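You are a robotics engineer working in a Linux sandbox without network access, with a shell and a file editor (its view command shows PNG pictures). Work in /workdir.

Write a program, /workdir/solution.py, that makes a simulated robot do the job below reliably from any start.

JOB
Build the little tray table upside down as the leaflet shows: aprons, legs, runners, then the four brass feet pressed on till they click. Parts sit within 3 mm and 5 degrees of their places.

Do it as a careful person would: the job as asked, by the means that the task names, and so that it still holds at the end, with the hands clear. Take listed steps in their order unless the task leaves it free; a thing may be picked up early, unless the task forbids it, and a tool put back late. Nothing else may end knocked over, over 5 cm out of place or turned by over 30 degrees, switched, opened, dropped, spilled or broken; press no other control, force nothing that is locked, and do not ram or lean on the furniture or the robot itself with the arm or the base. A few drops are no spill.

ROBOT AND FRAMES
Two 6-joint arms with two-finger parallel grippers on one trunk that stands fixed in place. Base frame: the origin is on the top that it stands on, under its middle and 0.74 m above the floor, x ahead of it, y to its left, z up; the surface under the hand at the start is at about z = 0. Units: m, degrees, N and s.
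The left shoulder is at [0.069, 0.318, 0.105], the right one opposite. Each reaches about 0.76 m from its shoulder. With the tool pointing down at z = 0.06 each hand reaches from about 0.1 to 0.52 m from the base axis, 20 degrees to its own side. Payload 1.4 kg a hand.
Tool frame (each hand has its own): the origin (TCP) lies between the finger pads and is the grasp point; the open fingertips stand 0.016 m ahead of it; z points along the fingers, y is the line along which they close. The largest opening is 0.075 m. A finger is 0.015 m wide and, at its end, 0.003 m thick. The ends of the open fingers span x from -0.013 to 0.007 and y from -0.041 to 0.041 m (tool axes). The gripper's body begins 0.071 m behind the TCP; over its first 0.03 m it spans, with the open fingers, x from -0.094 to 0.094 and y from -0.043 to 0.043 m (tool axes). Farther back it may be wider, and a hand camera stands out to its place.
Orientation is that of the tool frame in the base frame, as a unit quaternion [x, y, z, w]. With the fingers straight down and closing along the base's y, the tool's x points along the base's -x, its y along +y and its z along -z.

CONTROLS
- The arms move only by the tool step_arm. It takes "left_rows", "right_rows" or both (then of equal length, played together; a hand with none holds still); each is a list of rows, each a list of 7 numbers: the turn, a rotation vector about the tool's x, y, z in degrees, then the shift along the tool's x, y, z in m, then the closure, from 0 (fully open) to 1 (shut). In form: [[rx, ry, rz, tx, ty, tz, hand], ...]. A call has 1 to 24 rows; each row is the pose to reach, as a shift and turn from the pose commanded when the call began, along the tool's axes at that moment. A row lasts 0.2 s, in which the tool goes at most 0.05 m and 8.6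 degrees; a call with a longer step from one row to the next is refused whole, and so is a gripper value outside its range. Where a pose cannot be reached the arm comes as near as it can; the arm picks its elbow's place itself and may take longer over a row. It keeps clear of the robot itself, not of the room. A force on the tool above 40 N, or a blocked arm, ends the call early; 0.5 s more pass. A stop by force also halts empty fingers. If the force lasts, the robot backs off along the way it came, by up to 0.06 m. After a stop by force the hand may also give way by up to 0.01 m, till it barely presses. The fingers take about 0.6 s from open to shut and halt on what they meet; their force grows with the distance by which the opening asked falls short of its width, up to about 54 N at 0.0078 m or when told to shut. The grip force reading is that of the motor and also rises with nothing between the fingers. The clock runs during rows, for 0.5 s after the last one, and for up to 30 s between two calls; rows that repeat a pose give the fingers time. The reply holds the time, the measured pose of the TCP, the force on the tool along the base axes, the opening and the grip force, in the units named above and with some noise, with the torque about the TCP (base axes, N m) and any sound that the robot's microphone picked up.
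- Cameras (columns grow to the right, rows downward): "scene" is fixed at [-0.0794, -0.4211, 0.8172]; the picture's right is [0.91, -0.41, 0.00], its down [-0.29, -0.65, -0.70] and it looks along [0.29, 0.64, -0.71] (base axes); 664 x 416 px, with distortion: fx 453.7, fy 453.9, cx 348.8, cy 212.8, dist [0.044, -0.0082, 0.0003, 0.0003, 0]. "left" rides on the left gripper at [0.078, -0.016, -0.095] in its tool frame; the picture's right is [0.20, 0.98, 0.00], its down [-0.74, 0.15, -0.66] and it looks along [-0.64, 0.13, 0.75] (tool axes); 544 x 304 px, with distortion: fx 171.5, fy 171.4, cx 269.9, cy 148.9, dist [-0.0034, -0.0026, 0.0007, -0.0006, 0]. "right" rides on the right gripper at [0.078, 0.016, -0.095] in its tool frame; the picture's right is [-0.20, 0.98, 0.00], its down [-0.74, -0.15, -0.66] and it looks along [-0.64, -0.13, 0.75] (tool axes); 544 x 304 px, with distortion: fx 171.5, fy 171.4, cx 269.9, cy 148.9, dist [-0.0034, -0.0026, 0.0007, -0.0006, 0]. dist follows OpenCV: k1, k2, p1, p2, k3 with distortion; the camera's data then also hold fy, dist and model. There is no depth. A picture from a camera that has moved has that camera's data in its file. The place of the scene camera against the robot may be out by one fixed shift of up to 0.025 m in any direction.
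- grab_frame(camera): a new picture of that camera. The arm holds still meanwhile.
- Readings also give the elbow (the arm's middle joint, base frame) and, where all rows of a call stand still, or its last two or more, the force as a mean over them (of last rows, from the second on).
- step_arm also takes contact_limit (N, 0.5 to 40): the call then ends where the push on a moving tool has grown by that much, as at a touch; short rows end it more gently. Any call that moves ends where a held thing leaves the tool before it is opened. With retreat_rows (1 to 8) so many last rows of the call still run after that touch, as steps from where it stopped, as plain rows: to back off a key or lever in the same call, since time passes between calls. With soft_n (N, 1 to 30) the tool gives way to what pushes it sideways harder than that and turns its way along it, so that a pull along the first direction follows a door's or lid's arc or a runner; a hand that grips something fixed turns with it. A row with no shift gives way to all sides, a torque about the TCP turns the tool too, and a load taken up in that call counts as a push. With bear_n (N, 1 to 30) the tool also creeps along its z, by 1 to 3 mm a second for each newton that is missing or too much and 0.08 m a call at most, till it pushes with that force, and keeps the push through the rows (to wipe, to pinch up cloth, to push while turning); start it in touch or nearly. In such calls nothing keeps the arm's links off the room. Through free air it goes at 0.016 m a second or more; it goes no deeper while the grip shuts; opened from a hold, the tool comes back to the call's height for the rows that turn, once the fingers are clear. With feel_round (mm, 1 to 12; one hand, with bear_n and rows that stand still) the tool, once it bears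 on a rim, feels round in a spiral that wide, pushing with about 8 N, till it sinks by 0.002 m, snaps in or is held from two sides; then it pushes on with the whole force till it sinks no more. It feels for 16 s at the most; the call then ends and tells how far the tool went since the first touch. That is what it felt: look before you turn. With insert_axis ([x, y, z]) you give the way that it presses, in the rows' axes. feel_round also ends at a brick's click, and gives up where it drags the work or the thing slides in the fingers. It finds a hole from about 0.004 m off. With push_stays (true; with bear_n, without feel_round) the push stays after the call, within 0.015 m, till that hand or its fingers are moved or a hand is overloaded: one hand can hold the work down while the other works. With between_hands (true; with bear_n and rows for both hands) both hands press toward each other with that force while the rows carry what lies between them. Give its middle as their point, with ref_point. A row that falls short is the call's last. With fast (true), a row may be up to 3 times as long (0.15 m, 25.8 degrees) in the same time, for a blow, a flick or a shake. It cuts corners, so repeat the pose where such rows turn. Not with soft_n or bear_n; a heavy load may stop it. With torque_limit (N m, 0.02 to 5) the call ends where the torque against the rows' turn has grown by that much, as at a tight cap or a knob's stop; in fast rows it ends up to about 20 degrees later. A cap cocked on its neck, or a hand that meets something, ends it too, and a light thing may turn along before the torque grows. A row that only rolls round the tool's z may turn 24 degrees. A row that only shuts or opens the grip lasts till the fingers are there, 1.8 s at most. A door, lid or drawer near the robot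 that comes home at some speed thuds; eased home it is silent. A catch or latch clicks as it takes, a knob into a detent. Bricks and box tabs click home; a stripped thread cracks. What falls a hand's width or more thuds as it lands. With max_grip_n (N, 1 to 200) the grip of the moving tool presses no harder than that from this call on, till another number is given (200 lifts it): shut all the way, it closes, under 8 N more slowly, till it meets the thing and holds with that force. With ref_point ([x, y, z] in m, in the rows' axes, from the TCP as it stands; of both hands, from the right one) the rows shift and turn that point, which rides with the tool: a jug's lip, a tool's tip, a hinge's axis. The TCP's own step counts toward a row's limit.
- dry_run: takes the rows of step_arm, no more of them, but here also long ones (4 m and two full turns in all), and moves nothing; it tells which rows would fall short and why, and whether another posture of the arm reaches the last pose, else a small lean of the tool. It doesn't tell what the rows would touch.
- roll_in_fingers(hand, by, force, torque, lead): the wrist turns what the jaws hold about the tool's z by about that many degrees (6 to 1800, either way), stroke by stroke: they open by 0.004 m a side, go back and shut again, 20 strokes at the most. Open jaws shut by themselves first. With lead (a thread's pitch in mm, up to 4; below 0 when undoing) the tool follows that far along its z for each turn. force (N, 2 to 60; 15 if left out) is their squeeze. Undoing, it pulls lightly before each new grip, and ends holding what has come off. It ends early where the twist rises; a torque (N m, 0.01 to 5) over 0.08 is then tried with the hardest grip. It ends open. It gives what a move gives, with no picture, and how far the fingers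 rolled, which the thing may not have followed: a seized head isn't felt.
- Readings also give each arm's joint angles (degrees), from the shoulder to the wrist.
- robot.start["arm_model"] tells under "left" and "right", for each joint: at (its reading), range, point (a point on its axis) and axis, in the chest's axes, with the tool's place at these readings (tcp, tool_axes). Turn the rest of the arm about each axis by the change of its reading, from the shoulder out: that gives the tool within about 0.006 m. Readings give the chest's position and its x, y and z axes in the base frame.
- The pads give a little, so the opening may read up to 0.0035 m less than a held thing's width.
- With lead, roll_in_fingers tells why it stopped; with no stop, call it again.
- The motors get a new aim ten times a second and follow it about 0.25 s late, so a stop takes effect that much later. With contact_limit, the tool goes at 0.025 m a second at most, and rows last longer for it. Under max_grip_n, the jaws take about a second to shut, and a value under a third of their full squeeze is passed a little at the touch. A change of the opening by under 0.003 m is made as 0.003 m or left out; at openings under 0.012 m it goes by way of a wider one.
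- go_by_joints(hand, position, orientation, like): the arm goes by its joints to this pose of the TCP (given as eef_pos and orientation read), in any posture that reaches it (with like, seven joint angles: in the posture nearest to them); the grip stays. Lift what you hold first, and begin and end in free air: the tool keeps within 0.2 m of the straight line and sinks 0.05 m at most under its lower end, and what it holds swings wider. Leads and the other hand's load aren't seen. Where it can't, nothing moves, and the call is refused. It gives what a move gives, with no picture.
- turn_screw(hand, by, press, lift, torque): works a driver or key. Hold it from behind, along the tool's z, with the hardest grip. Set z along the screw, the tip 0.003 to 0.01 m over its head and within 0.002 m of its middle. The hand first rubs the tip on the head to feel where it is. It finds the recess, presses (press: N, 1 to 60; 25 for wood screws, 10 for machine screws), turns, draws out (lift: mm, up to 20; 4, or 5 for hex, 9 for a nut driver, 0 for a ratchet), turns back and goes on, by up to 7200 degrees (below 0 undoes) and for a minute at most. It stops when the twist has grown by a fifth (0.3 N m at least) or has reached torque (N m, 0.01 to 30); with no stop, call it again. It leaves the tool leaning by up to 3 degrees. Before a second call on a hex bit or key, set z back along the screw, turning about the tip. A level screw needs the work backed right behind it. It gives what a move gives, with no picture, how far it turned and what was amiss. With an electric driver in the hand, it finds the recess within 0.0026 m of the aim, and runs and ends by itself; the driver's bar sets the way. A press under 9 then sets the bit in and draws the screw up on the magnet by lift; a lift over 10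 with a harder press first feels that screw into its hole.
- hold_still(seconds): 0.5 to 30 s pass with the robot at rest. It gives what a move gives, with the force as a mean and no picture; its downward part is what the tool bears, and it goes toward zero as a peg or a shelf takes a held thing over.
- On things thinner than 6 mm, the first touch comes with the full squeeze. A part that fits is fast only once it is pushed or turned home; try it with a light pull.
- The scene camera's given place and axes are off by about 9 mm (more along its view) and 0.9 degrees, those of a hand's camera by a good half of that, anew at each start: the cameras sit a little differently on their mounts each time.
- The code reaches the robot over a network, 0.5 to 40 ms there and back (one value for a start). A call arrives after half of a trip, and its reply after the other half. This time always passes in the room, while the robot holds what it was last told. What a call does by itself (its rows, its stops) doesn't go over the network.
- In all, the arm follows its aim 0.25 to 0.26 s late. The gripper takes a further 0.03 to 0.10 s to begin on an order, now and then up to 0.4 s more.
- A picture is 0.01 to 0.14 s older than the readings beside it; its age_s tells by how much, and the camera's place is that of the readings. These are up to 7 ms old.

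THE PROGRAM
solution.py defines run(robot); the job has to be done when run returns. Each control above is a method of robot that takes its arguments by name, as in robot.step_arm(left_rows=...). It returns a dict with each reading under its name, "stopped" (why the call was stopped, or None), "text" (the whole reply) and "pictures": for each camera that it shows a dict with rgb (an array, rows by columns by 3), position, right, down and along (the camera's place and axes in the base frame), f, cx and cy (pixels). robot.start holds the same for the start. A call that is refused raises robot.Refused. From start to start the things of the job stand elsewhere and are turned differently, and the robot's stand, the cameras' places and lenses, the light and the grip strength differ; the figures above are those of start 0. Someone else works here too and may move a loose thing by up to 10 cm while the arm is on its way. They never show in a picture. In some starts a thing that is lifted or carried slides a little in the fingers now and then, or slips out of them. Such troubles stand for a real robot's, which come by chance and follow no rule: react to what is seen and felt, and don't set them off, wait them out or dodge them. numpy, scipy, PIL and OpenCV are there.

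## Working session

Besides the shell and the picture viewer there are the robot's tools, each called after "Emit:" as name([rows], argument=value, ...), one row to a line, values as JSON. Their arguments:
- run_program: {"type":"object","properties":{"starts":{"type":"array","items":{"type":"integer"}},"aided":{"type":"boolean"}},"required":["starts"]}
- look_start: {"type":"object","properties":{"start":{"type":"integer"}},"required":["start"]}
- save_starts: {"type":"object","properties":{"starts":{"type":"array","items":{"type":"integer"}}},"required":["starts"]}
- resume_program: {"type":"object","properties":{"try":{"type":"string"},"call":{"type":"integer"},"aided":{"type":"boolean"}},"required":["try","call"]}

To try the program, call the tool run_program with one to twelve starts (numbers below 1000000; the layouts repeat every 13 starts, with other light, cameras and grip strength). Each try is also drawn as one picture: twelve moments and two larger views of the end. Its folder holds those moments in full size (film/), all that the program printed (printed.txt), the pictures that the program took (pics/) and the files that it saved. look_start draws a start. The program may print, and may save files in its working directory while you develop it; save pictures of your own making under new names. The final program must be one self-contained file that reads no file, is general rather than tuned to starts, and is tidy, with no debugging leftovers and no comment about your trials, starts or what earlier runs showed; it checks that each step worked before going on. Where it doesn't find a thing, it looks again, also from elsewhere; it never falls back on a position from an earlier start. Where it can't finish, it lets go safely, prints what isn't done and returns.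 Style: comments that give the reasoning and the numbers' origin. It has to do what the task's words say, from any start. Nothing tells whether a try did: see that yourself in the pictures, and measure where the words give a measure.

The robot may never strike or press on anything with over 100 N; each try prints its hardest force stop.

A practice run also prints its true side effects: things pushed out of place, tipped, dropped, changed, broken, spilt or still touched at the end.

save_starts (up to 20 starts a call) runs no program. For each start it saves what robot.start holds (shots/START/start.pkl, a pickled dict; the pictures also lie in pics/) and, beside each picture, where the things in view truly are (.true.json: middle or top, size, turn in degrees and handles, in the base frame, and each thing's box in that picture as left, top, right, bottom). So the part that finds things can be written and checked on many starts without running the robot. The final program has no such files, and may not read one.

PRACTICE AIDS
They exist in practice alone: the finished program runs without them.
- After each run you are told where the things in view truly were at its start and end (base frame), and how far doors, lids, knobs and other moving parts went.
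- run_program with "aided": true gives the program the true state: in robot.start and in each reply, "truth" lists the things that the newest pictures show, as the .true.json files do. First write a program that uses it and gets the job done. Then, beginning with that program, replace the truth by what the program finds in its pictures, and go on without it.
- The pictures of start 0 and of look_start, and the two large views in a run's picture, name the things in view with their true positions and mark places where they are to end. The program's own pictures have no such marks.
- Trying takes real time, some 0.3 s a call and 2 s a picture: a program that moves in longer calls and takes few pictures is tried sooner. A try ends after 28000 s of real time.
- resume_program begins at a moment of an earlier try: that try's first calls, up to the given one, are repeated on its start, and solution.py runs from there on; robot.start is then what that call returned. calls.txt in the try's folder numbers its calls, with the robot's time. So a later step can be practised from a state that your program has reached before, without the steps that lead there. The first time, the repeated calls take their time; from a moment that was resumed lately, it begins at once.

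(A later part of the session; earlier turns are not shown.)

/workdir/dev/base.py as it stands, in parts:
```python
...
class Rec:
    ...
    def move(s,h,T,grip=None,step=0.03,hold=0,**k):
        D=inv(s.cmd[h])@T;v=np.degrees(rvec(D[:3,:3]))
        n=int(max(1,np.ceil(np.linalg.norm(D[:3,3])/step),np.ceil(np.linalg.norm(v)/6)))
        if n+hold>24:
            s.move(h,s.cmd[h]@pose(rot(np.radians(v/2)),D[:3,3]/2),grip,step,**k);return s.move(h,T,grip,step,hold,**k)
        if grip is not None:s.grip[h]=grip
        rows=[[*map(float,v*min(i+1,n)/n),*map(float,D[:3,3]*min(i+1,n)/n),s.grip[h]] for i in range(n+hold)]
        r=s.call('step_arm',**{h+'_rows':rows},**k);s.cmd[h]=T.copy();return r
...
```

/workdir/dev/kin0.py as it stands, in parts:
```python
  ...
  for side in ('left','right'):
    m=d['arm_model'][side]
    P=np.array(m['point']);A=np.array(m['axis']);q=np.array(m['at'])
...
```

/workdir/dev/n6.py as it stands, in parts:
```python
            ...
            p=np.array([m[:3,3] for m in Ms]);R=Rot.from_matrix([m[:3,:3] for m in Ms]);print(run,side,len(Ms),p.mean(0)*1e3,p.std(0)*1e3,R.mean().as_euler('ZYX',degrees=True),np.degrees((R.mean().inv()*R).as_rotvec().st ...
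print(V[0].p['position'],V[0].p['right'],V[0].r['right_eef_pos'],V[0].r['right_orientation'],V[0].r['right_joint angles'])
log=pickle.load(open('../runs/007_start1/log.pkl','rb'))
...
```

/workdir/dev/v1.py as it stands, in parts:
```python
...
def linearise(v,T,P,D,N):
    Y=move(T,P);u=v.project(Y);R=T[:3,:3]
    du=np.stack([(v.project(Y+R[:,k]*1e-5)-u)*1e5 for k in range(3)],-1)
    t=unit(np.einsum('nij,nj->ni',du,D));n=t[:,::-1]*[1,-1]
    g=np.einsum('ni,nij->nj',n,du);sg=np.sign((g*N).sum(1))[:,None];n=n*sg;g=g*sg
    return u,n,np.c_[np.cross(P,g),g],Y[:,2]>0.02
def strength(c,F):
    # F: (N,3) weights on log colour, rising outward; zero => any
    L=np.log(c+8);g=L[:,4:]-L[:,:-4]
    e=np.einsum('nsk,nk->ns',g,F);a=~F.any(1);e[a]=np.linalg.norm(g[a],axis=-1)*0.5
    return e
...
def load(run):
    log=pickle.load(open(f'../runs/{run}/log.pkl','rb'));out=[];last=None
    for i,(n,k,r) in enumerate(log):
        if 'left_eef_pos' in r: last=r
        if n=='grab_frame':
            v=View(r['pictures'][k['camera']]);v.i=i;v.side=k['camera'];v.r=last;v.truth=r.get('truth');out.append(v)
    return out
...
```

View /workdir/pics/a.png

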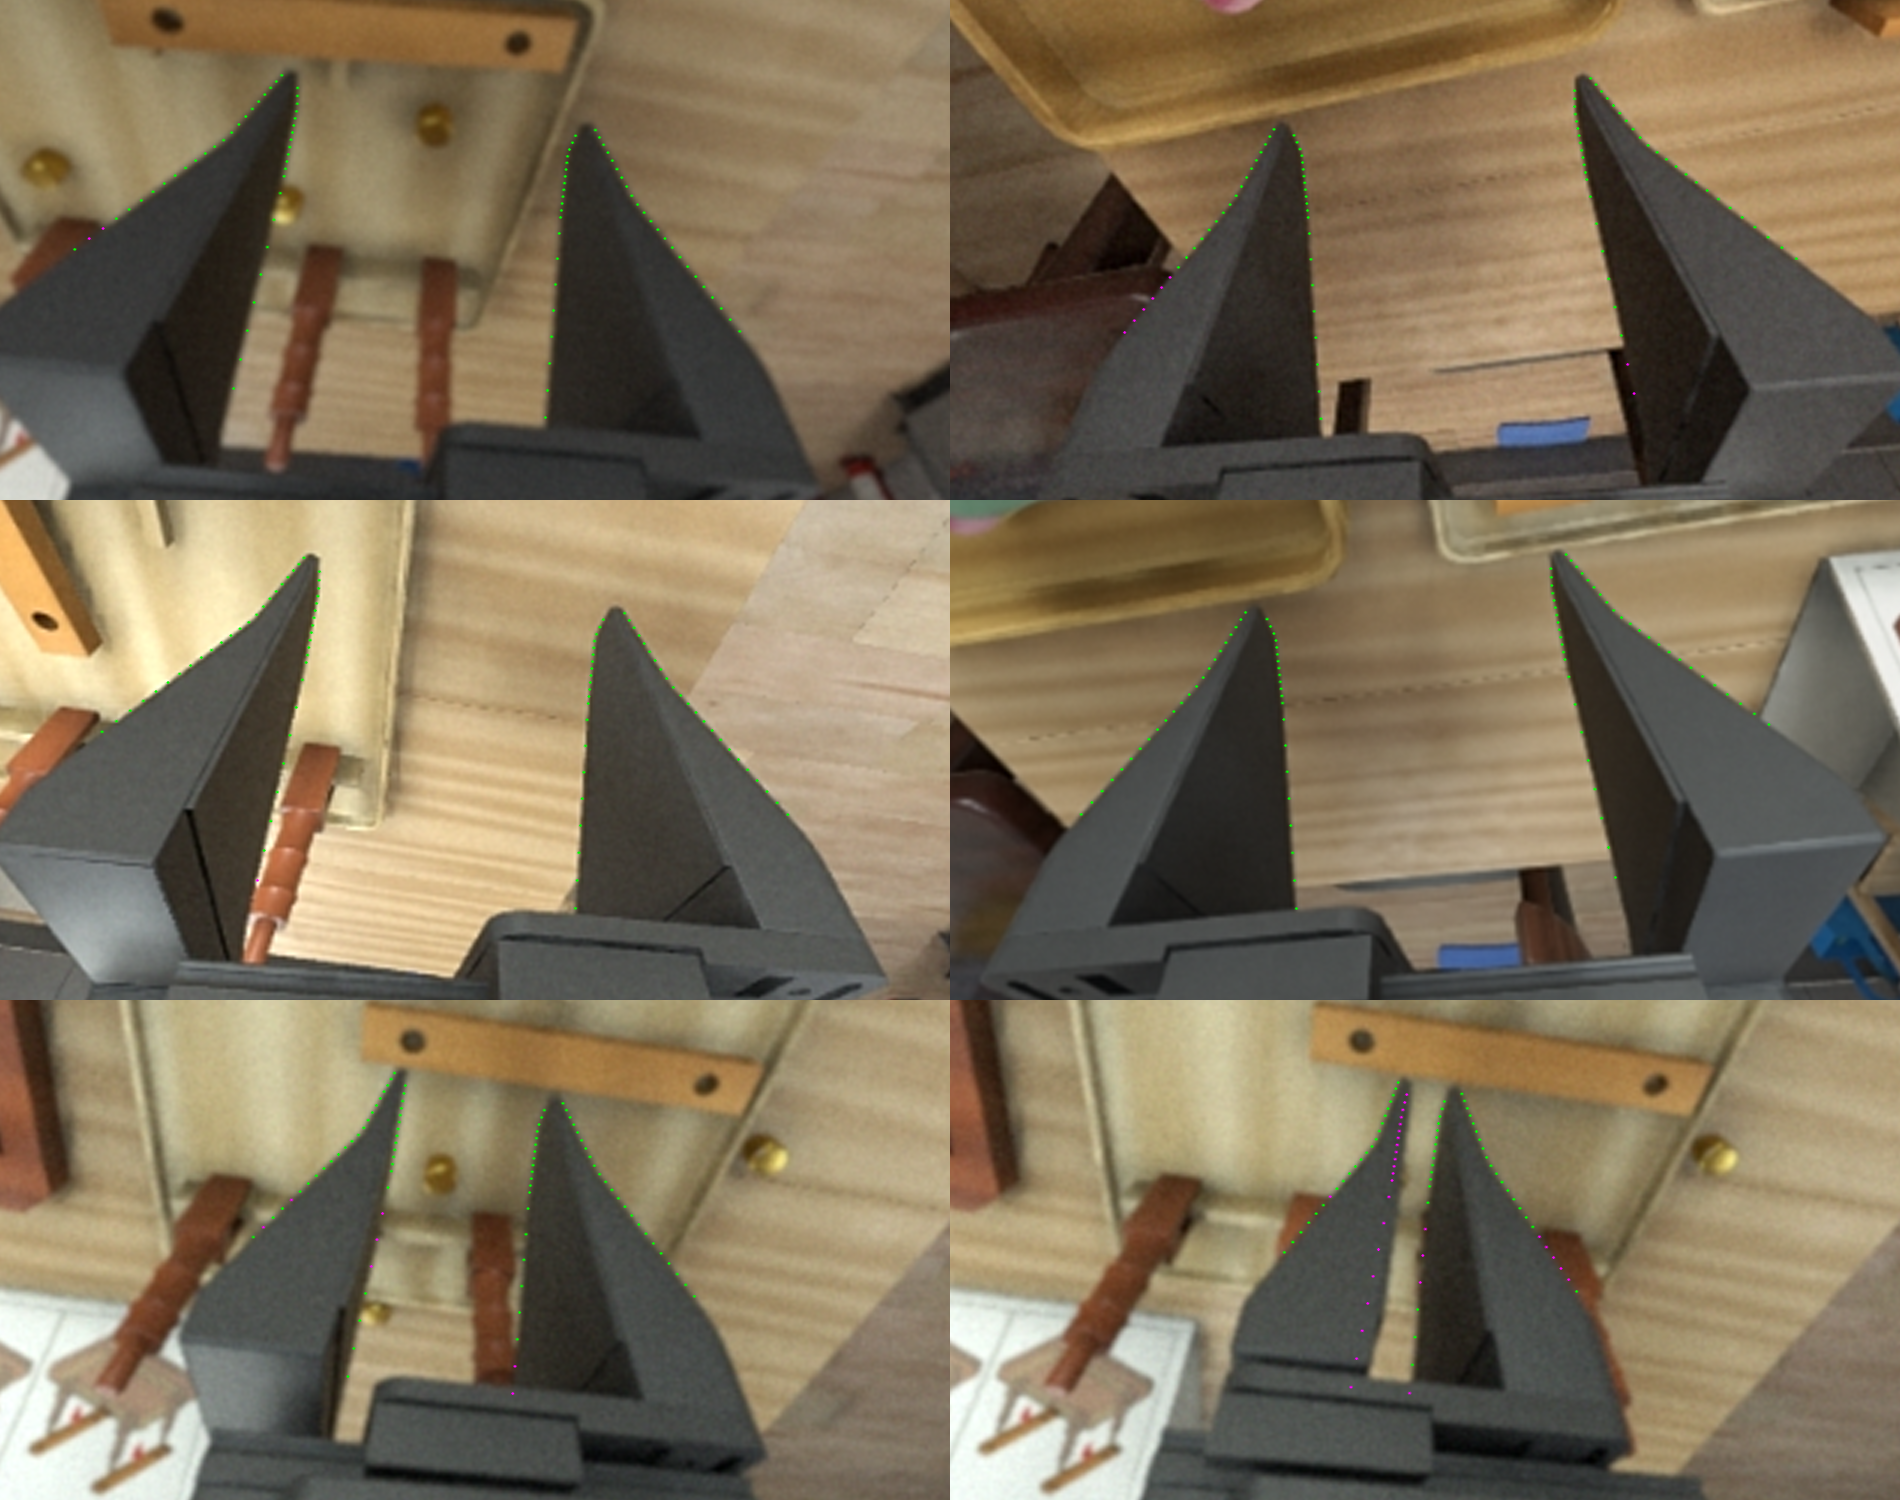

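```bash
mkdir -p /workdir/src && cd /workdir/src && cat > a_geometry.py <<'E'
"""Build the little tray table upside down: aprons, legs, runners, feet.

The joint readings are off by up to 2 cm while the parts fit to 0.6 mm, so everything is measured
with the hand cameras.  Outline models of the parts are fitted to the pictures, and one Kalman
filter keeps the poses of the parts together with the errors of both arms.  A part is picked by
sight, measured in the fingers, lined up over its place by sight and eased in with a small wiggle.

Units: m, rad.  Poses are 4 x 4 matrices; small changes of a pose are twists (turn, shift).
"""
import itertools

import cv2
import numpy as np
from scipy.spatial.transform import Rotation

DEG, MM = np.pi / 180, 1e-3
X, Y, Z = 0, 1, 2
UP = np.array([0.0, 0.0, 1.0])


# ------------------------------------------------------------------------------------ geometry

def turn(axis, angle):
    """The pose(s) turned by angle about a coordinate axis."""
    angle = np.asarray(angle, float)
    T = np.zeros(angle.shape + (4, 4)) + np.eye(4)
    i, j = (axis + 1) % 3, (axis + 2) % 3
    T[..., i, i] = T[..., j, j] = np.cos(angle)
    T[..., j, i] = np.sin(angle)
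    T[..., i, j] = -np.sin(angle)
    return T


def shift(x=0.0, y=0.0, z=0.0):
    """The pose(s) shifted along the coordinate axes."""
    T = np.zeros(np.broadcast(x, y, z).shape + (4, 4)) + np.eye(4)
    T[..., 0, 3], T[..., 1, 3], T[..., 2, 3] = x, y, z
    return T


def inv(T):
    U = T.copy()
    U[..., :3, :3] = np.swapaxes(T[..., :3, :3], -1, -2)
    U[..., :3, 3:] = -U[..., :3, :3] @ T[..., :3, 3:]
    return U


def carry(T, points):
    """Points (n x 3) of a frame, as seen from outside when the frame has the pose(s) T."""
    return points @ np.swapaxes(T[..., :3, :3], -1, -2) + T[..., None, :3, 3]


def delta(twist_):
    T = shift(*twist_[3:])
    T[:3, :3] = cv2.Rodrigues(np.array(twist_[:3], float))[0]
    return T


def twist(T):
    return np.r_[cv2.Rodrigues(np.array(T[:3, :3]))[0].ravel(), T[:3, 3]]


def adjoint(T):
    """Takes a twist in the frame T to the same twist in the outer frame."""
    A = np.zeros((6, 6))
    A[:3, :3] = A[3:, 3:] = T[:3, :3]
    A[3:, :3] = np.cross(T[:3, 3], T[:3, :3].T).T
    return A


def spread(degrees, millimetres):
    """The covariance of a twist with these standard deviations (one or three of each)."""
    return np.diag(np.r_[np.multiply(degrees, [DEG] * 3), np.multiply(millimetres, [MM] * 3)] ** 2)


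def norm(v):
    return np.linalg.norm(v, axis=-1)


def unit(v):
    return v / (norm(v)[..., None] + 1e-12)


def grid(*axes):
    """All combinations of the given values, one to a row."""
    return np.stack(np.meshgrid(*axes, indexing="ij"), -1).reshape(-1, len(axes)).astype(float)


class Boxes:
    """Boxes in space, each a pose and its three half sizes."""

    def __init__(self, boxes):
        self.into = inv(np.array([pose for pose, _ in boxes]).reshape(-1, 4, 4))
        self.half = np.array([half for _, half in boxes]).reshape(-1, 1, 3)

    def distance(self, points):
        """From each point to the nearest box; below zero inside one."""
        d = np.abs(carry(self.into, points.reshape(-1, 3))) - self.half
        d = norm(np.maximum(d, 0)) + np.minimum(d.max(-1), 0)
        return d.min(0, initial=1.0).reshape(points.shape[:-1])

    def hide(self, eye, points, grow):
        """Which points have a box, grown on all sides, between them and the eye."""
        start = carry(self.into, eye[None])
        way = carry(self.into, points) - start + 1e-12
        a, b = (-self.half - grow - start) / way, (self.half + grow - start) / way
        enter, leave = np.minimum(a, b).max(-1), np.maximum(a, b).min(-1)
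        return ((enter < leave) & (enter < 1) & (leave > 0)).any(0)


# ---------------------------------------------------------------------------------- kinematics
# The six joints are counted alike for both arms: swing, shoulder, elbow, wrist pitch, wrist roll
# and spin.  Link lengths and ranges are those of robot.start["arm_model"].

SIDES = {"left": 1, "right": -1}
UPPER_ARM, FOREARM, WRIST = 0.264, (0.245, 0.06), 0.074
FINGERS_DOWN = turn(Y, np.pi)
FLANGE_TO_TOOL = FINGERS_DOWN @ shift(0.044, 0, 0.1663)
LINKS = [np.eye(4), shift(0.02), shift(z=UPPER_ARM) @ turn(Y, -np.pi / 2),
         shift(FOREARM[0], 0, FOREARM[1]) @ turn(Y, -np.pi / 2), shift(z=-WRIST), np.eye(4)]
JOINT_AXES = [Z, Y, Y, Y, X, Z]
# The ranges, cut down to where the arm is neither stretched nor folded nor pointing backward.
LOWEST = np.array([-115, -55, 28, -86, -70, -116]) * DEG
HIGHEST = np.array([115, 85, 165, 86, 70, 116]) * DEG


def arm_base(side):
    return shift(0.06, 0.3 * SIDES[side], 0.105)


def chain(base, q):
    """The frames of the six joints and of the tool for joint angles q (... x 6)."""
    frames, T = [], base
    for k in range(6):
        T = T @ LINKS[k] @ turn(JOINT_AXES[k], q[..., k])
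        frames.append(T)
    return frames + [T @ FLANGE_TO_TOOL]


def solve(base, tool):
    """The joint angles for tool pose(s), elbow up.  Out of reach they are out of range."""
    flange = inv(base) @ tool @ inv(FLANGE_TO_TOOL)
    x, y, z = np.moveaxis(flange[..., :3, 3], -1, 0)
    swing = np.arctan2(y, x)
    R = turn(Z, -swing) @ flange
    pitch = np.arctan2(R[..., 0, 2], R[..., 2, 2])
    roll = np.arcsin(np.clip(-R[..., 1, 2], -1, 1))
    spin = np.arctan2(R[..., 1, 0], R[..., 1, 1])
    out, up = np.hypot(x, y) - 0.02 + WRIST * np.sin(pitch), z + WRIST * np.cos(pitch)
    d, a, b = np.hypot(out, up), UPPER_ARM, np.hypot(*FOREARM)
    shoulder = np.arctan2(out, up) - np.arccos(np.clip((d * d + a * a - b * b) / (2 * a * d), -1, 1))
    elbow = np.arccos(np.clip((d * d - a * a - b * b) / (2 * a * b), -1, 1)) + np.arctan2(FOREARM[1], FOREARM[0])
    return np.stack([swing, shoulder, elbow, pitch + np.pi - shoulder - elbow, roll, spin], -1)


def joint_twists(frames):
    """The twist (in the base frame, 6 x 6, a column each) that one radian of each joint gives."""
    axes = np.array([T[:3, axis] for T, axis in zip(frames, JOINT_AXES)])
    points = np.array([T[:3, 3] for T in frames[:6]])
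    return np.vstack([axes.T, np.cross(points, axes).T])


def weight_torques(frames):
    """What the arm's weight does to each joint (N m); the masses are rough, only the form counts."""
    twists, torques = joint_twists(frames), np.zeros(6)
    for link, kg, point in ((1, 1.3, (0, 0, 0.13)), (2, 1.4, (0.16, 0, 0.04)), (5, 1.0, (0, 0, -0.046))):
        x, y, _ = carry(frames[link], np.array([point]))[0]
        torques[:link + 1] -= 9.81 * kg * (twists[0] * y - twists[1] * x + twists[5])[:link + 1]
    return torques


E
cat > b_shapes.py <<'E'
# -------------------------------------------------------------------------------------- shapes
# All sizes were measured from close pictures of the parts.  A part's origin is the middle of its
# underside, x runs along it (for a leg, along its slot) and z is up as it will sit in the table.

# How log(red, green, blue) changes on stepping over an edge, out of the thing.
OFF_DARK_WOOD = (-0.5, 0.9, 0.0)
OFF_YELLOW = (0.0, -1.0, 1.0)
OFF_SHADE = (0.6, 0.4, 0.0)
ANY_CHANGE = (0.0, 0.0, 0.0)


class Shape:
    """A thing's edges as sample points (for fitting) and its bulk as boxes (for hiding and hitting)."""

    def __init__(self, name, colour, step=3 * MM):
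        self.name, self.colour, self.step = name, np.array(colour), step
        self.boxes = []
        self.sharp = np.zeros((0, 5, 3))     # point, direction, the two faces' normals, colour rule
        self.smooth = np.zeros((0, 2))       # radius and height on a round shaft along z

    def box(self, half_x, half_y, low, high):
        self.boxes.append((shift(z=(low + high) / 2), (half_x, half_y, (high - low) / 2)))

    def edge(self, a, b, face, other_face, colour=None):
        """A straight edge between two faces.  With a colour rule of its own it is a hollow's rim."""
        a, b = np.array(a, float), np.array(b, float)
        count = max(1, int(norm(b - a) / self.step))
        rule = ANY_CHANGE if colour is None else colour
        rows = [[a + (b - a) * (k + 0.5) / count, unit(b - a), face, other_face, rule] for k in range(count)]
        self.sharp = np.concatenate([self.sharp, rows])

    def loop(self, corners, height, face, hollow=False):
        """The level edges round a polygon that is listed counterclockwise."""
        corners = [np.array([x, y, height]) for x, y in corners]
        for a, b in zip(corners, corners[1:] + corners[:1]):
            wall = np.cross(unit(b - a), UP)
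            self.edge(a, b, face * UP, wall, OFF_SHADE if hollow else None)

    def ring(self, radius, height, face, x=0.0, count=16, hollow=False):
        # The sides of a polygon drawn round the circle touch it at their middles.
        angles = np.arange(count) * 2 * np.pi / count
        radius /= np.cos(np.pi / count)
        self.loop(list(zip(x + radius * np.cos(angles), radius * np.sin(angles))), height, face, hollow)

    def posts(self, half_x, half_y, low, high):
        for sx, sy in grid((1, -1), (1, -1)):
            self.edge((sx * half_x, sy * half_y, low), (sx * half_x, sy * half_y, high), (sx, 0, 0), (0, sy, 0))

    def edges(self, eye):
        """Points, directions, outward normals and colour rules of the edges that face the eye."""
        point, along, face, other, rule = np.moveaxis(self.sharp, 1, 0)
        sight = unit(eye - point)
        a, b = (sight * face).sum(1), (sight * other).sum(1)
        rim = rule.any(1)
        front, back = np.maximum(a, b), np.minimum(a, b)
        # A face seen almost edge-on is too thin to have two edges of its own.
        seen = np.where(rim, a > 0.15, (front > 0.15) & ((back < 0) | (back > 0.08)))
        outward = np.where(rim[:, None], other, face + other)
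        rule = np.where((~rim & (back < 0))[:, None], self.colour, rule)
        found = [np.stack([point, along, outward, rule], 1)[seen]]
        radius, height = self.smooth.T
        off_axis = np.hypot(eye[X], eye[Y])
        if len(radius) and off_axis > 3 * radius.max():
            for side in (1, -1):
                angle = np.arctan2(eye[Y], eye[X]) + side * np.arccos(radius / off_axis)
                out = np.c_[np.cos(angle), np.sin(angle), 0 * angle]
                found.append(np.stack([out * radius[:, None] + UP * height[:, None],
                                       0 * out + UP, out, 0 * out + self.colour], 1))
        return np.concatenate(found)


def rectangle(half_x, half_y, x=0.0, y=0.0):
    return [(x + half_x, y - half_y), (x + half_x, y + half_y), (x - half_x, y + half_y), (x - half_x, y - half_y)]


TOP_HEIGHT, GROOVE_DEPTH = 0.018, 0.008
APRON_HEIGHT, LEG_SHOULDER, LEG_HEIGHT, RUNNER_HEIGHT, FOOT_HEIGHT = 0.032, 0.095, 0.117, 0.012, 0.013
LEG_X, LEG_Y, SHORT_APRON_X = 0.082, 0.066, 0.108       # the places in the top's frame


def top_shape():
    shape = Shape("top", OFF_DARK_WOOD)
    shape.box(0.13, 0.095, 0, TOP_HEIGHT)
    half = [(0.13, -0.08), (0.13, 0.08), (0.115, 0.095), (-0.115, 0.095)]
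    outline = half + [(-x, -y) for x, y in half]
    shape.loop(outline, TOP_HEIGHT, 1)
    groove, pocket = 0.0046, 0.0117
    near, far = LEG_X - pocket, LEG_X + pocket
    half = [(near, -groove), (near, -pocket), (far, -pocket), (far, -groove), (0.1006, -groove)]
    half += [(x, -y) for x, y in half[::-1]]
    for side in (1, -1):
        shape.loop([(s * x, s * y + side * LEG_Y) for s in (1, -1) for x, y in half], TOP_HEIGHT, 1, hollow=True)
        shape.loop(rectangle(groove, 0.0586, x=side * SHORT_APRON_X), TOP_HEIGHT, 1, hollow=True)
    return shape


def apron_shape(name, half_length, flat_from):
    """Of the scalloped edge only the flat ends are modelled."""
    shape, half = Shape(name, OFF_YELLOW, 2.5 * MM), 0.004
    shape.box(half_length, half, 0, APRON_HEIGHT)
    shape.loop(rectangle(half_length, half), 0, -1)
    shape.posts(half_length, half, 0, APRON_HEIGHT)
    for end in (1, -1):
        x = end * half_length
        shape.edge((x, -half, APRON_HEIGHT), (x, half, APRON_HEIGHT), UP, (end, 0, 0))
        for side in (1, -1):
            y = side * half
            shape.edge((end * flat_from, y, APRON_HEIGHT), (x, y, APRON_HEIGHT), UP, (0, side, 0))
    return shape


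def leg_shape():
    shape, half, slot, block = Shape("leg", OFF_DARK_WOOD, 2.5 * MM), 0.011, 0.0046, 0.043
    shape.box(half, half, 0, block)
    shape.box(0.009, 0.009, block, LEG_SHOULDER)
    shape.box(0.005, 0.005, LEG_SHOULDER, LEG_HEIGHT)
    shape.posts(half, half, 0, block)
    shape.loop(rectangle(half, half), block, 1)
    for side in (1, -1):
        shape.edge((-half, side * half, 0), (half, side * half, 0), -UP, (0, side, 0))
        for end in (1, -1):
            x, y = end * half, side * slot
            shape.edge((x, y, 0), (x, side * half, 0), -UP, (end, 0, 0))
            shape.edge((x, y, 0), (x, y, 0.032), (end, 0, 0), (0, -side, 0))
    shape.ring(0.009, LEG_SHOULDER, 1)
    shape.ring(0.0042, LEG_HEIGHT - 0.0006, 1, count=10)        # the middle of the peg's chamfer
    shape.smooth = np.array([(0.009, z * MM) for z in (50, 53, 56, 59, 69, 72, 75, 78, 88, 91, 93)]
                            + [(0.0048, z * MM) for z in range(99, 115, 2)])
    return shape


def runner_shape():
    shape = Shape("runner", OFF_YELLOW)
    shape.box(0.088, 0.012, 0, RUNNER_HEIGHT)
    shape.posts(0.088, 0.012, 0, RUNNER_HEIGHT)
    for height, face in ((0, -1), (RUNNER_HEIGHT, 1)):
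        shape.loop(rectangle(0.088, 0.012), height, face)
        for end in (1, -1):
            shape.ring(0.0058, height, face, x=end * LEG_Y, count=20, hollow=True)
    return shape


def foot_shape():
    shape = Shape("foot", OFF_YELLOW)
    shape.box(0.009, 0.009, 0, FOOT_HEIGHT)
    shape.ring(0.009, 0, -1, count=24)
    shape.ring(0.0086, FOOT_HEIGHT - 0.0004, 1, count=24)       # the middle of the rounded edge
    shape.smooth = np.array([(0.009, z * MM) for z in (1.5, 3.5, 5.5, 7.5, 9.5)])
    return shape


def fingers_shape(width):
    """The outline of the open fingers as the hand's own camera sees it, in the tool frame."""
    shape = Shape("fingers", OFF_SHADE)
    outer = [(5.8, 3.05, 14.8), (5.9, 7.7, -11.6), (5.8, 21.3, -43.9)]
    inner = [(2.0, 0.1, 16.1), (-5.6, 0.2, 16.0), (-18.4, 0.1, 1.5), (-55.9, 2.7, -39.5)]
    for side, (line, out) in itertools.product((1, -1), ((outer, 1), (inner, -1))):
        line = (np.array(line) * MM + (0, width / 2, 0)) * (1, side, 1)
        for a, b in zip(line, line[1:]):
            shape.edge(a, b, (1, 0, 0), (0, side * out, 0), OFF_SHADE)
    return shape


def gripper_hulls(width):
    """Convex pieces that together cover the gripper in its camera's picture."""
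    tip = [(6, 0, 16), (6, 3, 16), (-6, 0, 16), (-6, 3, 16)]
    knee = [(6, 0, -12), (6, 8, -12), (-31, 0, -12)]
    root = [(6, 0, -48), (6, 24, -48), (6, 24, -69), (6, 0, -69), (-83, 2, -69)]
    hulls = [grid((-0.09, 0.007), (-0.05, 0.05), (-0.0605, -0.11))]
    for side, piece in itertools.product((1, -1), (tip + knee, knee + root)):
        hulls.append((np.array(piece) * MM + (0, width / 2, 0)) * (1, side, 1))
    return hulls


TOP, LEG, RUNNER, FOOT = top_shape(), leg_shape(), runner_shape(), foot_shape()
LONG_APRON, SHORT_APRON = apron_shape("long apron", 0.1, 0.066), apron_shape("short apron", 0.058, 0.043)


E
cat > c_vision.py <<'E'
# ------------------------------------------------------------------------------ fitting outlines

EDGE_STEP = 0.08        # a step in log colour that is as likely an edge as grain
EDGE_ERROR = 0.6        # px; well above the scatter of single points, since neighbours err alike


class View:
    """A hand camera's picture, with the joint angles and the opening at which it was taken."""

    def __init__(self, picture, arm, width):
        self.arm, self.width = arm, width
        self.lens = (picture["f"], picture["fy"], picture["cx"], picture["cy"], *picture["dist"][:4])
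        self.q = solve(arm_base(arm.side), camera_pose(picture) @ inv(arm.nominal_mount))
        self.rgb = cv2.GaussianBlur(np.asarray(picture["rgb"], np.float32), (0, 0), 0.6)
        self.open = np.zeros(self.rgb.shape[:2], np.uint8)
        self.open[2:-2, 2:-2] = 1

    def mask_gripper(self):
        covered = np.zeros_like(self.open)
        for hull in gripper_hulls(self.width):
            pixels = self.project(carry(inv(self.arm.mount()), hull))
            cv2.fillConvexPoly(covered, cv2.convexHull(np.rint(pixels).astype(np.int32)), 1)
        self.open[cv2.dilate(covered, np.ones((5, 5))) > 0] = 0

    def project(self, points):
        f, fy, cx, cy, k1, k2, p1, p2 = self.lens
        depth = np.maximum(points[..., 2], 1e-3)
        x, y = points[..., 0] / depth, points[..., 1] / depth
        r = np.minimum(x * x + y * y, 4)
        radial = 1 + k1 * r + k2 * r * r
        return np.stack([f * (x * radial + 2 * p1 * x * y + p2 * (r + 2 * x * x)) + cx,
                         fy * (y * radial + p1 * (r + 2 * y * y) + 2 * p2 * x * y) + cy], -1)

    def shows(self, pixels):
        rows, columns = self.open.shape
        return self.open[np.clip(pixels[..., 1] + 0.5, 0, rows - 1).astype(int),
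                         np.clip(pixels[..., 0] + 0.5, 0, columns - 1).astype(int)] > 0

    def colours(self, pixels):
        return cv2.remap(self.rgb, pixels.astype(np.float32), None, cv2.INTER_LINEAR,
                         borderMode=cv2.BORDER_REPLICATE)


def camera_pose(picture):
    u, _, v = np.linalg.svd(np.array([picture["right"], picture["down"], picture["along"]]).T)
    T = shift(*picture["position"])
    T[:3, :3] = u @ v
    return T


class Outline:
    """A shape's edge points as they fall in a view when it has the pose T in the camera's frame."""

    def __init__(self, view, shape, T, hiders):
        point, along, outward, rule = np.moveaxis(shape.edges(inv(T)[:3, 3]), 1, 0)
        seen = carry(T, point)
        pixel = view.project(seen)
        keep = (seen[:, 2] > 0.02) & view.shows(pixel) & ~hiders.hide(np.zeros(3), seen, 1.2 * MM)
        point, along, outward, seen = point[keep], along[keep], outward[keep], seen[keep]
        self.view, self.pixel, self.rule = view, pixel[keep], rule[keep]
        rate = np.stack([view.project(seen + T[:3, k] * 1e-5) - self.pixel for k in range(3)], -1) * 1e5
        normal = unit(np.einsum("nij,nj->ni", rate, along))[:, ::-1] * (1, -1)
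        slope = np.einsum("ni,nij->nj", normal, rate)
        sign = np.where((slope * outward).sum(1) < 0, -1, 1)[:, None]
        self.normal = normal * sign
        self.jacobian = np.c_[np.cross(point, slope), slope] * sign     # px outward for a twist

    def __len__(self):
        return len(self.pixel)

    def scan(self, reach):
        """Across each point: offsets in half pixels, colours there, edge strength, and what is in sight."""
        offsets = np.arange(-reach - 1, reach + 1.01, 0.5)
        pixels = self.pixel[:, None] + self.normal[:, None] * offsets[:, None]
        aside = self.normal[:, None, ::-1] * (1, -1)
        colour = sum(self.view.colours(pixels + k * aside) for k in (-1, 0, 1)) / 3
        log = np.log(colour + 8)
        step = log[:, 4:] - log[:, :-4]
        # An edge that isn't of the expected colour still counts a little: glare hides colours.
        ruled = self.rule.any(1)[:, None]
        strength = np.maximum(np.einsum("nsk,nk->ns", step, self.rule), norm(step) * np.where(ruled, 0.1, 0.3))
        return offsets[2:-2], colour, strength, self.view.shows(pixels[:, 2:-2])

    def nearest_edges(self, reach):
        """The offset to the best edge within reach of each point, to a fraction of a pixel, and its weight."""
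        offsets, colour, strength, _ = self.scan(reach + 1)
        # Blur is symmetric in light, not in grey levels; the power 1.5 leaves the least bias.
        light = colour ** 1.5
        slope = norm(light[:, 3:-1] - light[:, 1:-3])
        strength = strength * peaks(slope)
        best = np.clip((strength * np.exp(-(offsets / reach) ** 2)).argmax(1), 1, len(offsets) - 2)
        rows = np.arange(len(self))
        before, at, after = (slope[rows, best + k] for k in (-1, 0, 1))
        between = np.clip((before - after) / (2 * (before - 2 * at + after) - 1e-9), -0.6, 0.6)
        return offsets[best] + 0.5 * between, belief(strength[rows, best])


def peaks(values):
    found = np.zeros(values.shape, bool)
    found[:, 1:-1] = (values[:, 1:-1] >= values[:, 2:]) & (values[:, 1:-1] > values[:, :-2])
    return found


def belief(strength):
    return strength ** 2 / (strength ** 2 + EDGE_STEP ** 2)


def search(outline, expected, cov, rng):
    """The twist that lays most of the outline on edges, by hill climbing from many draws of the prior."""
    J, information = outline.jacobian, np.linalg.inv(cov)
    reach = int(np.clip(3 * np.sqrt(np.median(((J @ cov) * J).sum(1))) + 3, 4, 45))
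    offsets, _, strength, in_sight = outline.scan(reach)
    strength = strength * peaks(strength) * in_sight
    best = np.argsort(-strength, 1)[:, :8]
    weight, place = belief(np.take_along_axis(strength, best, 1)), offsets[best]
    draws = expected + rng.standard_normal((160, 6)) @ np.linalg.cholesky(cov).T
    draws[0] = 0
    products, rows = (J[:, :, None] * J[:, None]).reshape(-1, 36), np.arange(len(J))
    for blur in [b for b in (4, 2, 1) if b <= reach / 2]:
        pull = weight[:, None] * np.exp(-0.5 * ((offsets[:, None] - place[:, None]) / blur) ** 2)
        goal, pull = np.take_along_axis(place, pull.argmax(2), 1), pull.max(2)
        pull[:, [0, -1]] = 0
        for step in range(5):
            at = np.clip(np.rint((draws @ J.T + reach) * 2), 0, 4 * reach).astype(int)
            w = pull[rows, at] * 0.3 / blur ** 2
            if step < 4:
                pulled = (w * goal[rows, at]) @ J + information @ expected
                draws = np.linalg.solve((w @ products).reshape(-1, 6, 6) + information, pulled[..., None])[..., 0]
        off = draws - expected
        score = 0.3 * (pull[rows, at] + 0.3 * ~in_sight[rows, at]).sum(1) - 0.5 * ((off @ information) * off).sum(1)
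        draws = draws[np.argsort(-score)[:len(draws) // 2]]
    return draws[0]


class Fit:
    """A shape fitted to a view, starting from the pose expected in the camera's frame and its covariance."""

    FEWEST_POINTS = 12

    def __init__(self, view, shape, expected, cov, hiders):
        self.pose, self.points, self.quality = expected, 0, 0.0
        cov = cov + spread(0.01, 0.01)
        rng, information = np.random.default_rng(0), np.linalg.inv(cov)
        for reach in (None, None, None, 2, 2, 1.5):
            outline = Outline(view, shape, self.pose, hiders)
            if len(outline) < self.FEWEST_POINTS:
                self.points, self.quality = 0, 0.0
                return
            J, back = outline.jacobian, twist(inv(self.pose) @ expected)
            if reach is None:
                if np.median(((J @ cov) * J).sum(1)) > 0.5 ** 2:
                    self.pose = self.pose @ delta(search(outline, back, cov, rng))
                continue
            offset, weight = outline.nearest_edges(reach)
            x = np.zeros(6)
            for tolerance in (0.6 * reach, 0.4 * reach, 0.5, 0.4):
                w = weight / (1 + ((offset - J @ x) / tolerance) ** 2) ** 2 / EDGE_ERROR ** 2
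                self.information = (J.T * w) @ J
                x = np.linalg.solve(self.information + information, (J.T * w) @ offset + information @ back)
            self.pose = self.pose @ delta(x)
        self.outline, self.support = outline, weight * (np.abs(offset - J @ x) < 0.8)
        self.points, self.quality = len(outline), self.support.mean()
        self.change = twist(inv(expected) @ self.pose)
        self.surprise = np.sqrt(self.change @ information @ self.change)


E
cat > d_filter.py <<'E'
# ---------------------------------------------------------------------------------- the filter

class Filter:
    """One Kalman filter over everything.  Each owner keeps its own mean and a block of the covariance."""

    def __init__(self):
        self.cov, self.owners = np.zeros((0, 0)), []

    def join(self, owner, cov):
        start, count = len(self.cov), len(cov)
        self.cov = np.pad(self.cov, (0, count))
        owner.block = slice(start, start + count)
        self.cov[owner.block, owner.block] = cov
        self.owners.append(owner)

    def leave(self, owner):
        start, count = owner.block.start, owner.block.stop - owner.block.start
        self.cov = np.delete(np.delete(self.cov, owner.block, 0), owner.block, 1)
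        self.owners.remove(owner)
        for other in self.owners:
            if other.block.start > start:
                other.block = slice(other.block.start - count, other.block.stop - count)

    def reset(self, owner, cov):
        self.cov[owner.block] = 0
        self.cov[:, owner.block] = 0
        self.cov[owner.block, owner.block] = cov

    def loosen(self, owner, cov):
        self.cov[owner.block, owner.block] += cov

    def rows(self, *blocks):
        """A Jacobian over the whole state from (owner, its columns) pairs."""
        J = np.zeros((6, len(self.cov)))
        for owner, columns in blocks:
            J[:, owner.block] += columns
        return J

    def update(self, J, expected_cov, change, information):
        """Take in a fit that moved by change from a prior of expected_cov and added this information."""
        gain = self.cov @ J.T
        step = gain @ np.linalg.solve(expected_cov, change)
        self.cov -= gain @ np.linalg.solve(np.eye(6) + information @ expected_cov, information) @ gain.T
        self.cov = (self.cov + self.cov.T) / 2
        for owner in self.owners:
            owner.correct(step[owner.block])


class Thing:
    """Something with a pose: on the bench (no parent), set in the top, or in a hand."""

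    def __init__(self, shape, pose, parent=None):
        self.shape, self.local, self.parent = shape, pose, parent

    def correct(self, step):
        self.local = self.local @ delta(step)

    @property
    def pose(self):
        return self.local if self.parent is None else self.parent.pose @ self.local

    def boxes(self, frame=np.eye(4)):
        pose = frame @ self.pose
        return [(pose @ centre, half) for centre, half in self.shape.boxes]


class ArmModel:
    """Where an arm truly is, given its readings.

    Its errors are: offsets of the joints, the stand of its base, the camera's seat on the gripper,
    bending under its weight, and play in the gears, which changes with every move.  The sizes are
    those of the robot's data sheet; bending and play were measured against the table top.
    """

    OFFSET, STAND, SEAT, BEND, PLAY = (slice(6 * k, 6 * k + 6) for k in range(5))
    PLAY_COV = spread((0.1, 0.05, 0.06), (0, 0, 0))[:3, :3]
    PLAY_SIZE = np.array([0.11, 0.05, 0.06, 0.08, 0.08, 0.12]) * DEG

    def __init__(self, side, nominal_mount):
        self.side, self.nominal_mount = side, nominal_mount
        self.errors = np.zeros(30)
        self.errors[self.BEND] = np.array([0, 0.05, 0.05, 0.45, 0.45, 0]) * DEG     # for each N m
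        self.q = self.seen_at = np.zeros(6)

    def prior(self):
        return np.diag(np.r_[np.full(6, 1.8 * DEG) ** 2, np.diag(spread(0.7, 4)), np.diag(spread(0.4, 4.5)),
                             (np.array([0, 0.1, 0.1, 0.3, 0.3, 0]) * DEG) ** 2, self.PLAY_SIZE ** 2])

    def correct(self, step):
        self.errors = self.errors + step

    def base(self):
        return arm_base(self.side) @ delta(self.errors[self.STAND])

    def mount(self):
        return delta(self.errors[self.SEAT]) @ self.nominal_mount

    def misreading(self, q):
        """True joint angles less the read ones."""
        torques = weight_torques(chain(arm_base(self.side), q))
        return self.errors[self.OFFSET] + self.errors[self.BEND] * torques + self.errors[self.PLAY]

    def tool(self, q):
        return chain(self.base(), q + self.misreading(q))[-1]

    @property
    def pose(self):
        return self.tool(self.q)

    def joints_for(self, tool):
        """The readings at which the tool truly has this pose."""
        true = solve(self.base(), tool)
        return true - self.misreading(true - self.errors[self.OFFSET])

    def camera(self, q):
        """The camera's pose and the twists (base frame) that the arm's errors give it."""
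        frames = chain(self.base(), q + self.misreading(q))
        joints = joint_twists(frames)
        columns = np.hstack([joints, adjoint(self.base()), adjoint(frames[-1]),
                             joints * weight_torques(frames), joints])
        return frames[-1] @ self.mount(), columns


class Scene:
    """The arms and the things, and how a picture corrects them."""

    # No picture is trusted beyond this: lenses and models have errors of their own.
    FLOOR = spread(0.03, 0.05)

    def __init__(self, arms):
        self.filter, self.arms, self.things = Filter(), arms, []
        for arm in arms:
            self.filter.join(arm, arm.prior())

    def add(self, shape, pose, cov, parent=None):
        thing = Thing(shape, pose, parent)
        self.filter.join(thing, cov)
        self.things.append(thing)
        return thing

    def remove(self, thing):
        self.filter.leave(thing)
        self.things.remove(thing)

    def attach(self, thing, parent, local, cov):
        thing.parent, thing.local = parent, local
        self.filter.reset(thing, cov)

    def begin(self, view):
        """Before a new view: the play is partly forgotten, the more so the farther the arm has moved."""
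        arm, cov = view.arm, self.filter.cov
        kept = 0.8 * np.exp(-np.abs(view.q - arm.seen_at).max() / (10 * DEG))
        play = np.arange(arm.block.start, arm.block.stop)[arm.PLAY]
        cov[play] *= kept
        cov[:, play] *= kept
        cov[play, play] += (1 - kept ** 2) * arm.PLAY_SIZE ** 2
        arm.errors[arm.PLAY] *= kept
        arm.seen_at = view.q

    def expect(self, view, thing):
        """The thing's pose in the camera's frame and its Jacobian over the filter's state."""
        arm = view.arm
        blocks = [(thing, np.eye(6))] if thing in self.things else []
        if thing.parent is arm:
            columns = np.zeros((6, len(arm.errors)))
            columns[:, arm.SEAT] = -adjoint(inv(thing.local))
            return inv(arm.mount()) @ thing.local, self.filter.rows(*blocks, (arm, columns))
        camera, columns = arm.camera(view.q)
        if isinstance(thing.parent, Thing):
            blocks.append((thing.parent, adjoint(inv(thing.local))))
        return inv(camera) @ thing.pose, self.filter.rows(*blocks, (arm, -adjoint(inv(thing.pose)) @ columns))

    def hiders(self, view, thing):
        into = inv(view.arm.camera(view.q)[0])
        return Boxes([box for other in self.things if other is not thing for box in other.boxes(into)])

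    def fit(self, view, thing, extra=0.0):
        """Fit without believing it yet; extra is the covariance of a move that the thing may have made."""
        expected, J = self.expect(view, thing)
        cov = J @ self.filter.cov @ J.T + self.FLOOR + extra
        fit = Fit(view, thing.shape, expected, cov, self.hiders(view, thing))
        fit.thing, fit.rows, fit.cov, fit.extra = thing, J, cov, extra
        return fit

    def believe(self, fit):
        if np.any(fit.extra):
            self.filter.loosen(fit.thing, fit.extra)
        self.filter.update(fit.rows, fit.cov, fit.change, fit.information)

    def observe(self, view, thing, extra=0.0, quality=0.45, fewest=20):
        """Fit the thing and believe the fit if it is good."""
        fit = self.fit(view, thing, extra)
        fit.good = fit.points >= fewest and fit.quality >= quality and fit.surprise < 5
        if fit.good:
            self.believe(fit)
        return fit


E
cd /workdir/dev; cat > lib.py <<'E'
import os
os.environ['OMP_NUM_THREADS']=os.environ['OPENBLAS_NUM_THREADS']='1'
import glob,pickle,time,sys
for _f in sorted(glob.glob('/workdir/src/*.py')): exec(compile(open(_f).read(),_f,'exec'))
np.set_printoptions(precision=4,suppress=True,linewidth=170)
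SC=np.r_[[1/DEG]*3,[1e3]*3]
def read(r,side):
    T=shift(*r[side+'_eef_pos']);T[:3,:3]=Rotation.from_quat(r[side+'_orientation']).as_matrix();return T
def sheet(name,ims,cols):
    H=max(i.shape[0] for i in ims);W=max(i.shape[1] for i in ims)
    ims=[cv2.copyMakeBorder(i,0,H-i.shape[0],0,W-i.shape[1],0) for i in ims]
    while len(ims)%cols: ims.append(ims[0]*0)
    cv2.imwrite(name,np.vstack([np.hstack(ims[i:i+cols]) for i in range(0,len(ims),cols)])[...,::-1])
def draw(v,fits,sc=2,text='',mask=True):
    im=cv2.resize(np.clip(v.rgb,0,255).astype(np.uint8),None,fx=sc,fy=sc,interpolation=cv2.INTER_CUBIC)
    if mask: cv2.drawContours(im,cv2.findContours(cv2.resize(v.open,None,fx=sc,fy=sc,interpolation=cv2.INTER_NEAREST),cv2.RETR_LIST,cv2.CHAIN_APPROX_NONE)[0],-1,(0,160,255),1)
    for f in fits:
        if f.points:
            for u,w in zip(f.outline.pixel,f.support): cv2.circle(im,tuple(((u+.5)*sc*16-8).astype(int)),12,(0,255,0) if w>0.3 else (255,0,255),-1,cv2.LINE_AA,4)
    cv2.putText(im,text,(3,16),0,.55,(0,0,0),3);cv2.putText(im,text,(3,16),0,.55,(255,255,0),1)
    return im
E
cat > t1.py <<'E'
from lib import *
for run in('005_start1','005_start4','005_start10'):
    log=pickle.load(open(f'../runs/{run}/log.pkl','rb'));st=log[0][2]
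    arms={s:ArmModel(s,inv(read(st,s))@camera_pose(st['pictures'][s])) for s in SIDES};S=Scene(list(arms.values()))
    for s,a in arms.items():
        v=View(st['pictures'][s],a,.075);f=S.observe(v,Thing(fingers_shape(.075),np.eye(4),a));print(s,f.points,f.quality,a.errors[a.SEAT]*SC)
    t=[t for n,k,r in log for t in r.get('truth',[]) if 'table top' in t['name']][0];O=shift(*t['centre'][:2])@turn(Z,t['yaw']*DEG)
    top=S.add(TOP,O,spread((0,0,5),(15,15,0)));out=[];t0=time.time();ims=[]
    for n,k,r in log:
        if 'left_eef_pos' in r:last=r
        if n=='grab_frame' and k['camera']!='scene':
            s=k['camera'];v=View(r['pictures'][s],arms[s],last[s+'_width']);v.mask_gripper();S.begin(v);f=S.observe(v,top)
            if f.points:out.append((s[0],f.points,round(f.quality,2),round(f.surprise,1)))
            if len(out) in(1,30) and f.points:ims.append(draw(v,[f]))
    print(time.time()-t0,' '.join('%s%d/%.2f/%.1f'%o for o in out[:12]+out[-22:]));print(twist(inv(O)@top.pose)*SC)
    for a in arms.values():print((a.errors.reshape(5,6)*[[1/DEG]*6,SC,SC,[1/DEG]*6,[1/DEG]*6]).round(2)[:4].ravel())
sheet('../pics/a.png',ims,1)
E
python3 t1.py
```

```text
left 90 0.9019199283770207 [ 0.4986  0.055  -0.2216  1.4329 -4.34   -2.1038]
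right 90 0.9527610144621254 [ 0.3974 -0.3628 -0.2556 -4.8054 -1.2381 -4.6692]
3.5190842151641846 l556/0.84/0.5 l641/0.84/3.4 l588/0.82/3.2 l648/0.85/2.1 l639/0.74/1.4 l661/0.79/5.5 l344/0.85/2.2 l300/0.87/1.2 l691/0.79/2.8 l366/0.87/1.4 l642/0.84/2.5 l583/0.83/3.6 l417/0.86/1.2 l417/0.86/0.7 l417/0.87/0.7 l416/0.86/0.9 l418/0.87/0.2 l418/0.87/0.6 r503/0.92/1.2 r649/0.87/2.5 r704/0.87/1.9 r585/0.87/4.0 r644/0.87/2.3 r673/0.87/2.4 r625/0.91/1.6 r653/0.86/2.7 r663/0.91/1.0 r680/0.88/1.4 r609/0.82/0.8 r681/0.87/2.6 r450/0.91/1.2 r633/0.89/1.2 r663/0.77/1.9 r616/0.90/1.7
[ 0.      0.     -0.4443  3.3656 -5.3801  0.    ]
[-0.48  0.26  0.25 -0.03 -0.66 -2.14  0.28 -1.25 -0.07 -1.93 -1.41  0.33  0.86 -0.18  0.06  1.36 -4.19 -2.19  0.    0.06  0.03  0.85  1.21  0.  ]
[-0.8  -0.72 -0.37  3.17 -0.54 -1.22 -0.27 -0.13 -0.12  0.82  2.11 -3.37  0.37 -0.8  -0.26 -4.91 -1.25 -4.88  0.    0.06  0.1   0.52  0.65  0.  ]
left 90 0.9683681884332614 [-0.5508  0.0847  0.0946 -7.2934  8.1167  3.0183]
right 90 0.8075337777788631 [-0.0366 -0.0351 -0.2784  2.8433  0.2739  0.6878]
3.2426278591156006 r523/0.90/1.1 r592/0.92/1.8 r625/0.92/2.6 r462/0.90/1.6 r621/0.82/1.9 r353/0.92/2.4 r712/0.87/3.3 r278/0.92/0.6 r340/0.91/1.5 r510/0.89/2.0 r627/0.90/1.3 r656/0.91/2.0 r431/0.92/1.7 r430/0.92/1.6 r432/0.92/0.8 r433/0.92/0.8 r435/0.92/0.5 r436/0.91/1.8 l679/0.88/2.2 l647/0.88/2.1 l673/0.84/1.9 l492/0.89/1.1 l560/0.87/2.7 l606/0.90/2.1 l569/0.85/2.1 l652/0.86/1.6 l548/0.86/1.8 l527/0.86/1.9 l331/0.90/1.3 l408/0.91/2.0 l639/0.88/2.2 l390/0.89/2.1 l458/0.91/1.6 l469/0.88/0.7
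[ 0.      0.      1.2048 -2.0038 -3.9653  0.    ]
[ 1.56  0.74  0.07  3.61 -0.    2.38  0.56 -1.01  0.24  0.99  0.51 -0.81 -0.4   0.06  0.23 -7.35  8.17  3.16  0.    0.01  0.02  0.36  0.57  0.  ]
[ 1.72  0.04  0.06 -1.15 -1.22 -1.54  0.08 -0.9   0.26 -0.46 -0.84 -1.18 -0.14 -0.1  -0.34  3.2   0.22 -0.3   0.    0.06  0.02  0.72  1.29  0.  ]
left 90 0.9740338907161804 [ 0.1261  0.049  -0.1684 -3.383   4.2333  2.474 ]
right 90 0.9562448334455073 [ -0.0144  -0.1799   0.054    3.3888   0.9779 -10.6899]
3.581460475921631 l544/0.87/1.1 l629/0.87/2.0 l569/0.87/2.1 l624/0.90/1.1 l641/0.80/1.3 l674/0.80/2.8 l335/0.92/2.3 l283/0.92/0.8 l684/0.81/1.1 l358/0.91/1.3 l633/0.87/1.5 l576/0.84/2.3 l415/0.91/2.0 l415/0.91/1.4 l415/0.90/1.0 l416/0.90/0.9 l410/0.91/1.1 l408/0.89/2.0 r517/0.91/1.3 r655/0.87/1.4 r656/0.86/1.1 r640/0.89/3.0 r717/0.80/1.9 r657/0.87/1.4 r638/0.91/2.1 r663/0.85/2.0 r520/0.93/1.4 r637/0.89/0.9 r711/0.86/2.3 r668/0.84/1.4 r703/0.86/1.0 r529/0.92/1.6 r463/0.92/0.2 r615/0.88/0.9
[ 0.      0.     -0.5288  2.437   3.2555  0.    ]
[ 0.14 -0.16  0.85 -1.72 -1.8   1.39  0.23 -0.97  0.02  1.04  0.96  0.57  0.26 -0.04  0.05 -3.18  4.28  2.04  0.    0.06  0.02  0.72  1.21  0.  ]
[ -0.27   0.15  -0.42   0.26  -0.6    1.61  -0.01  -0.48  -0.04   1.04  -0.13  -2.11  -0.09  -0.36  -0.11   3.55   0.96 -11.22   0.     0.03   0.06   0.55   0.74   0.  ]
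```

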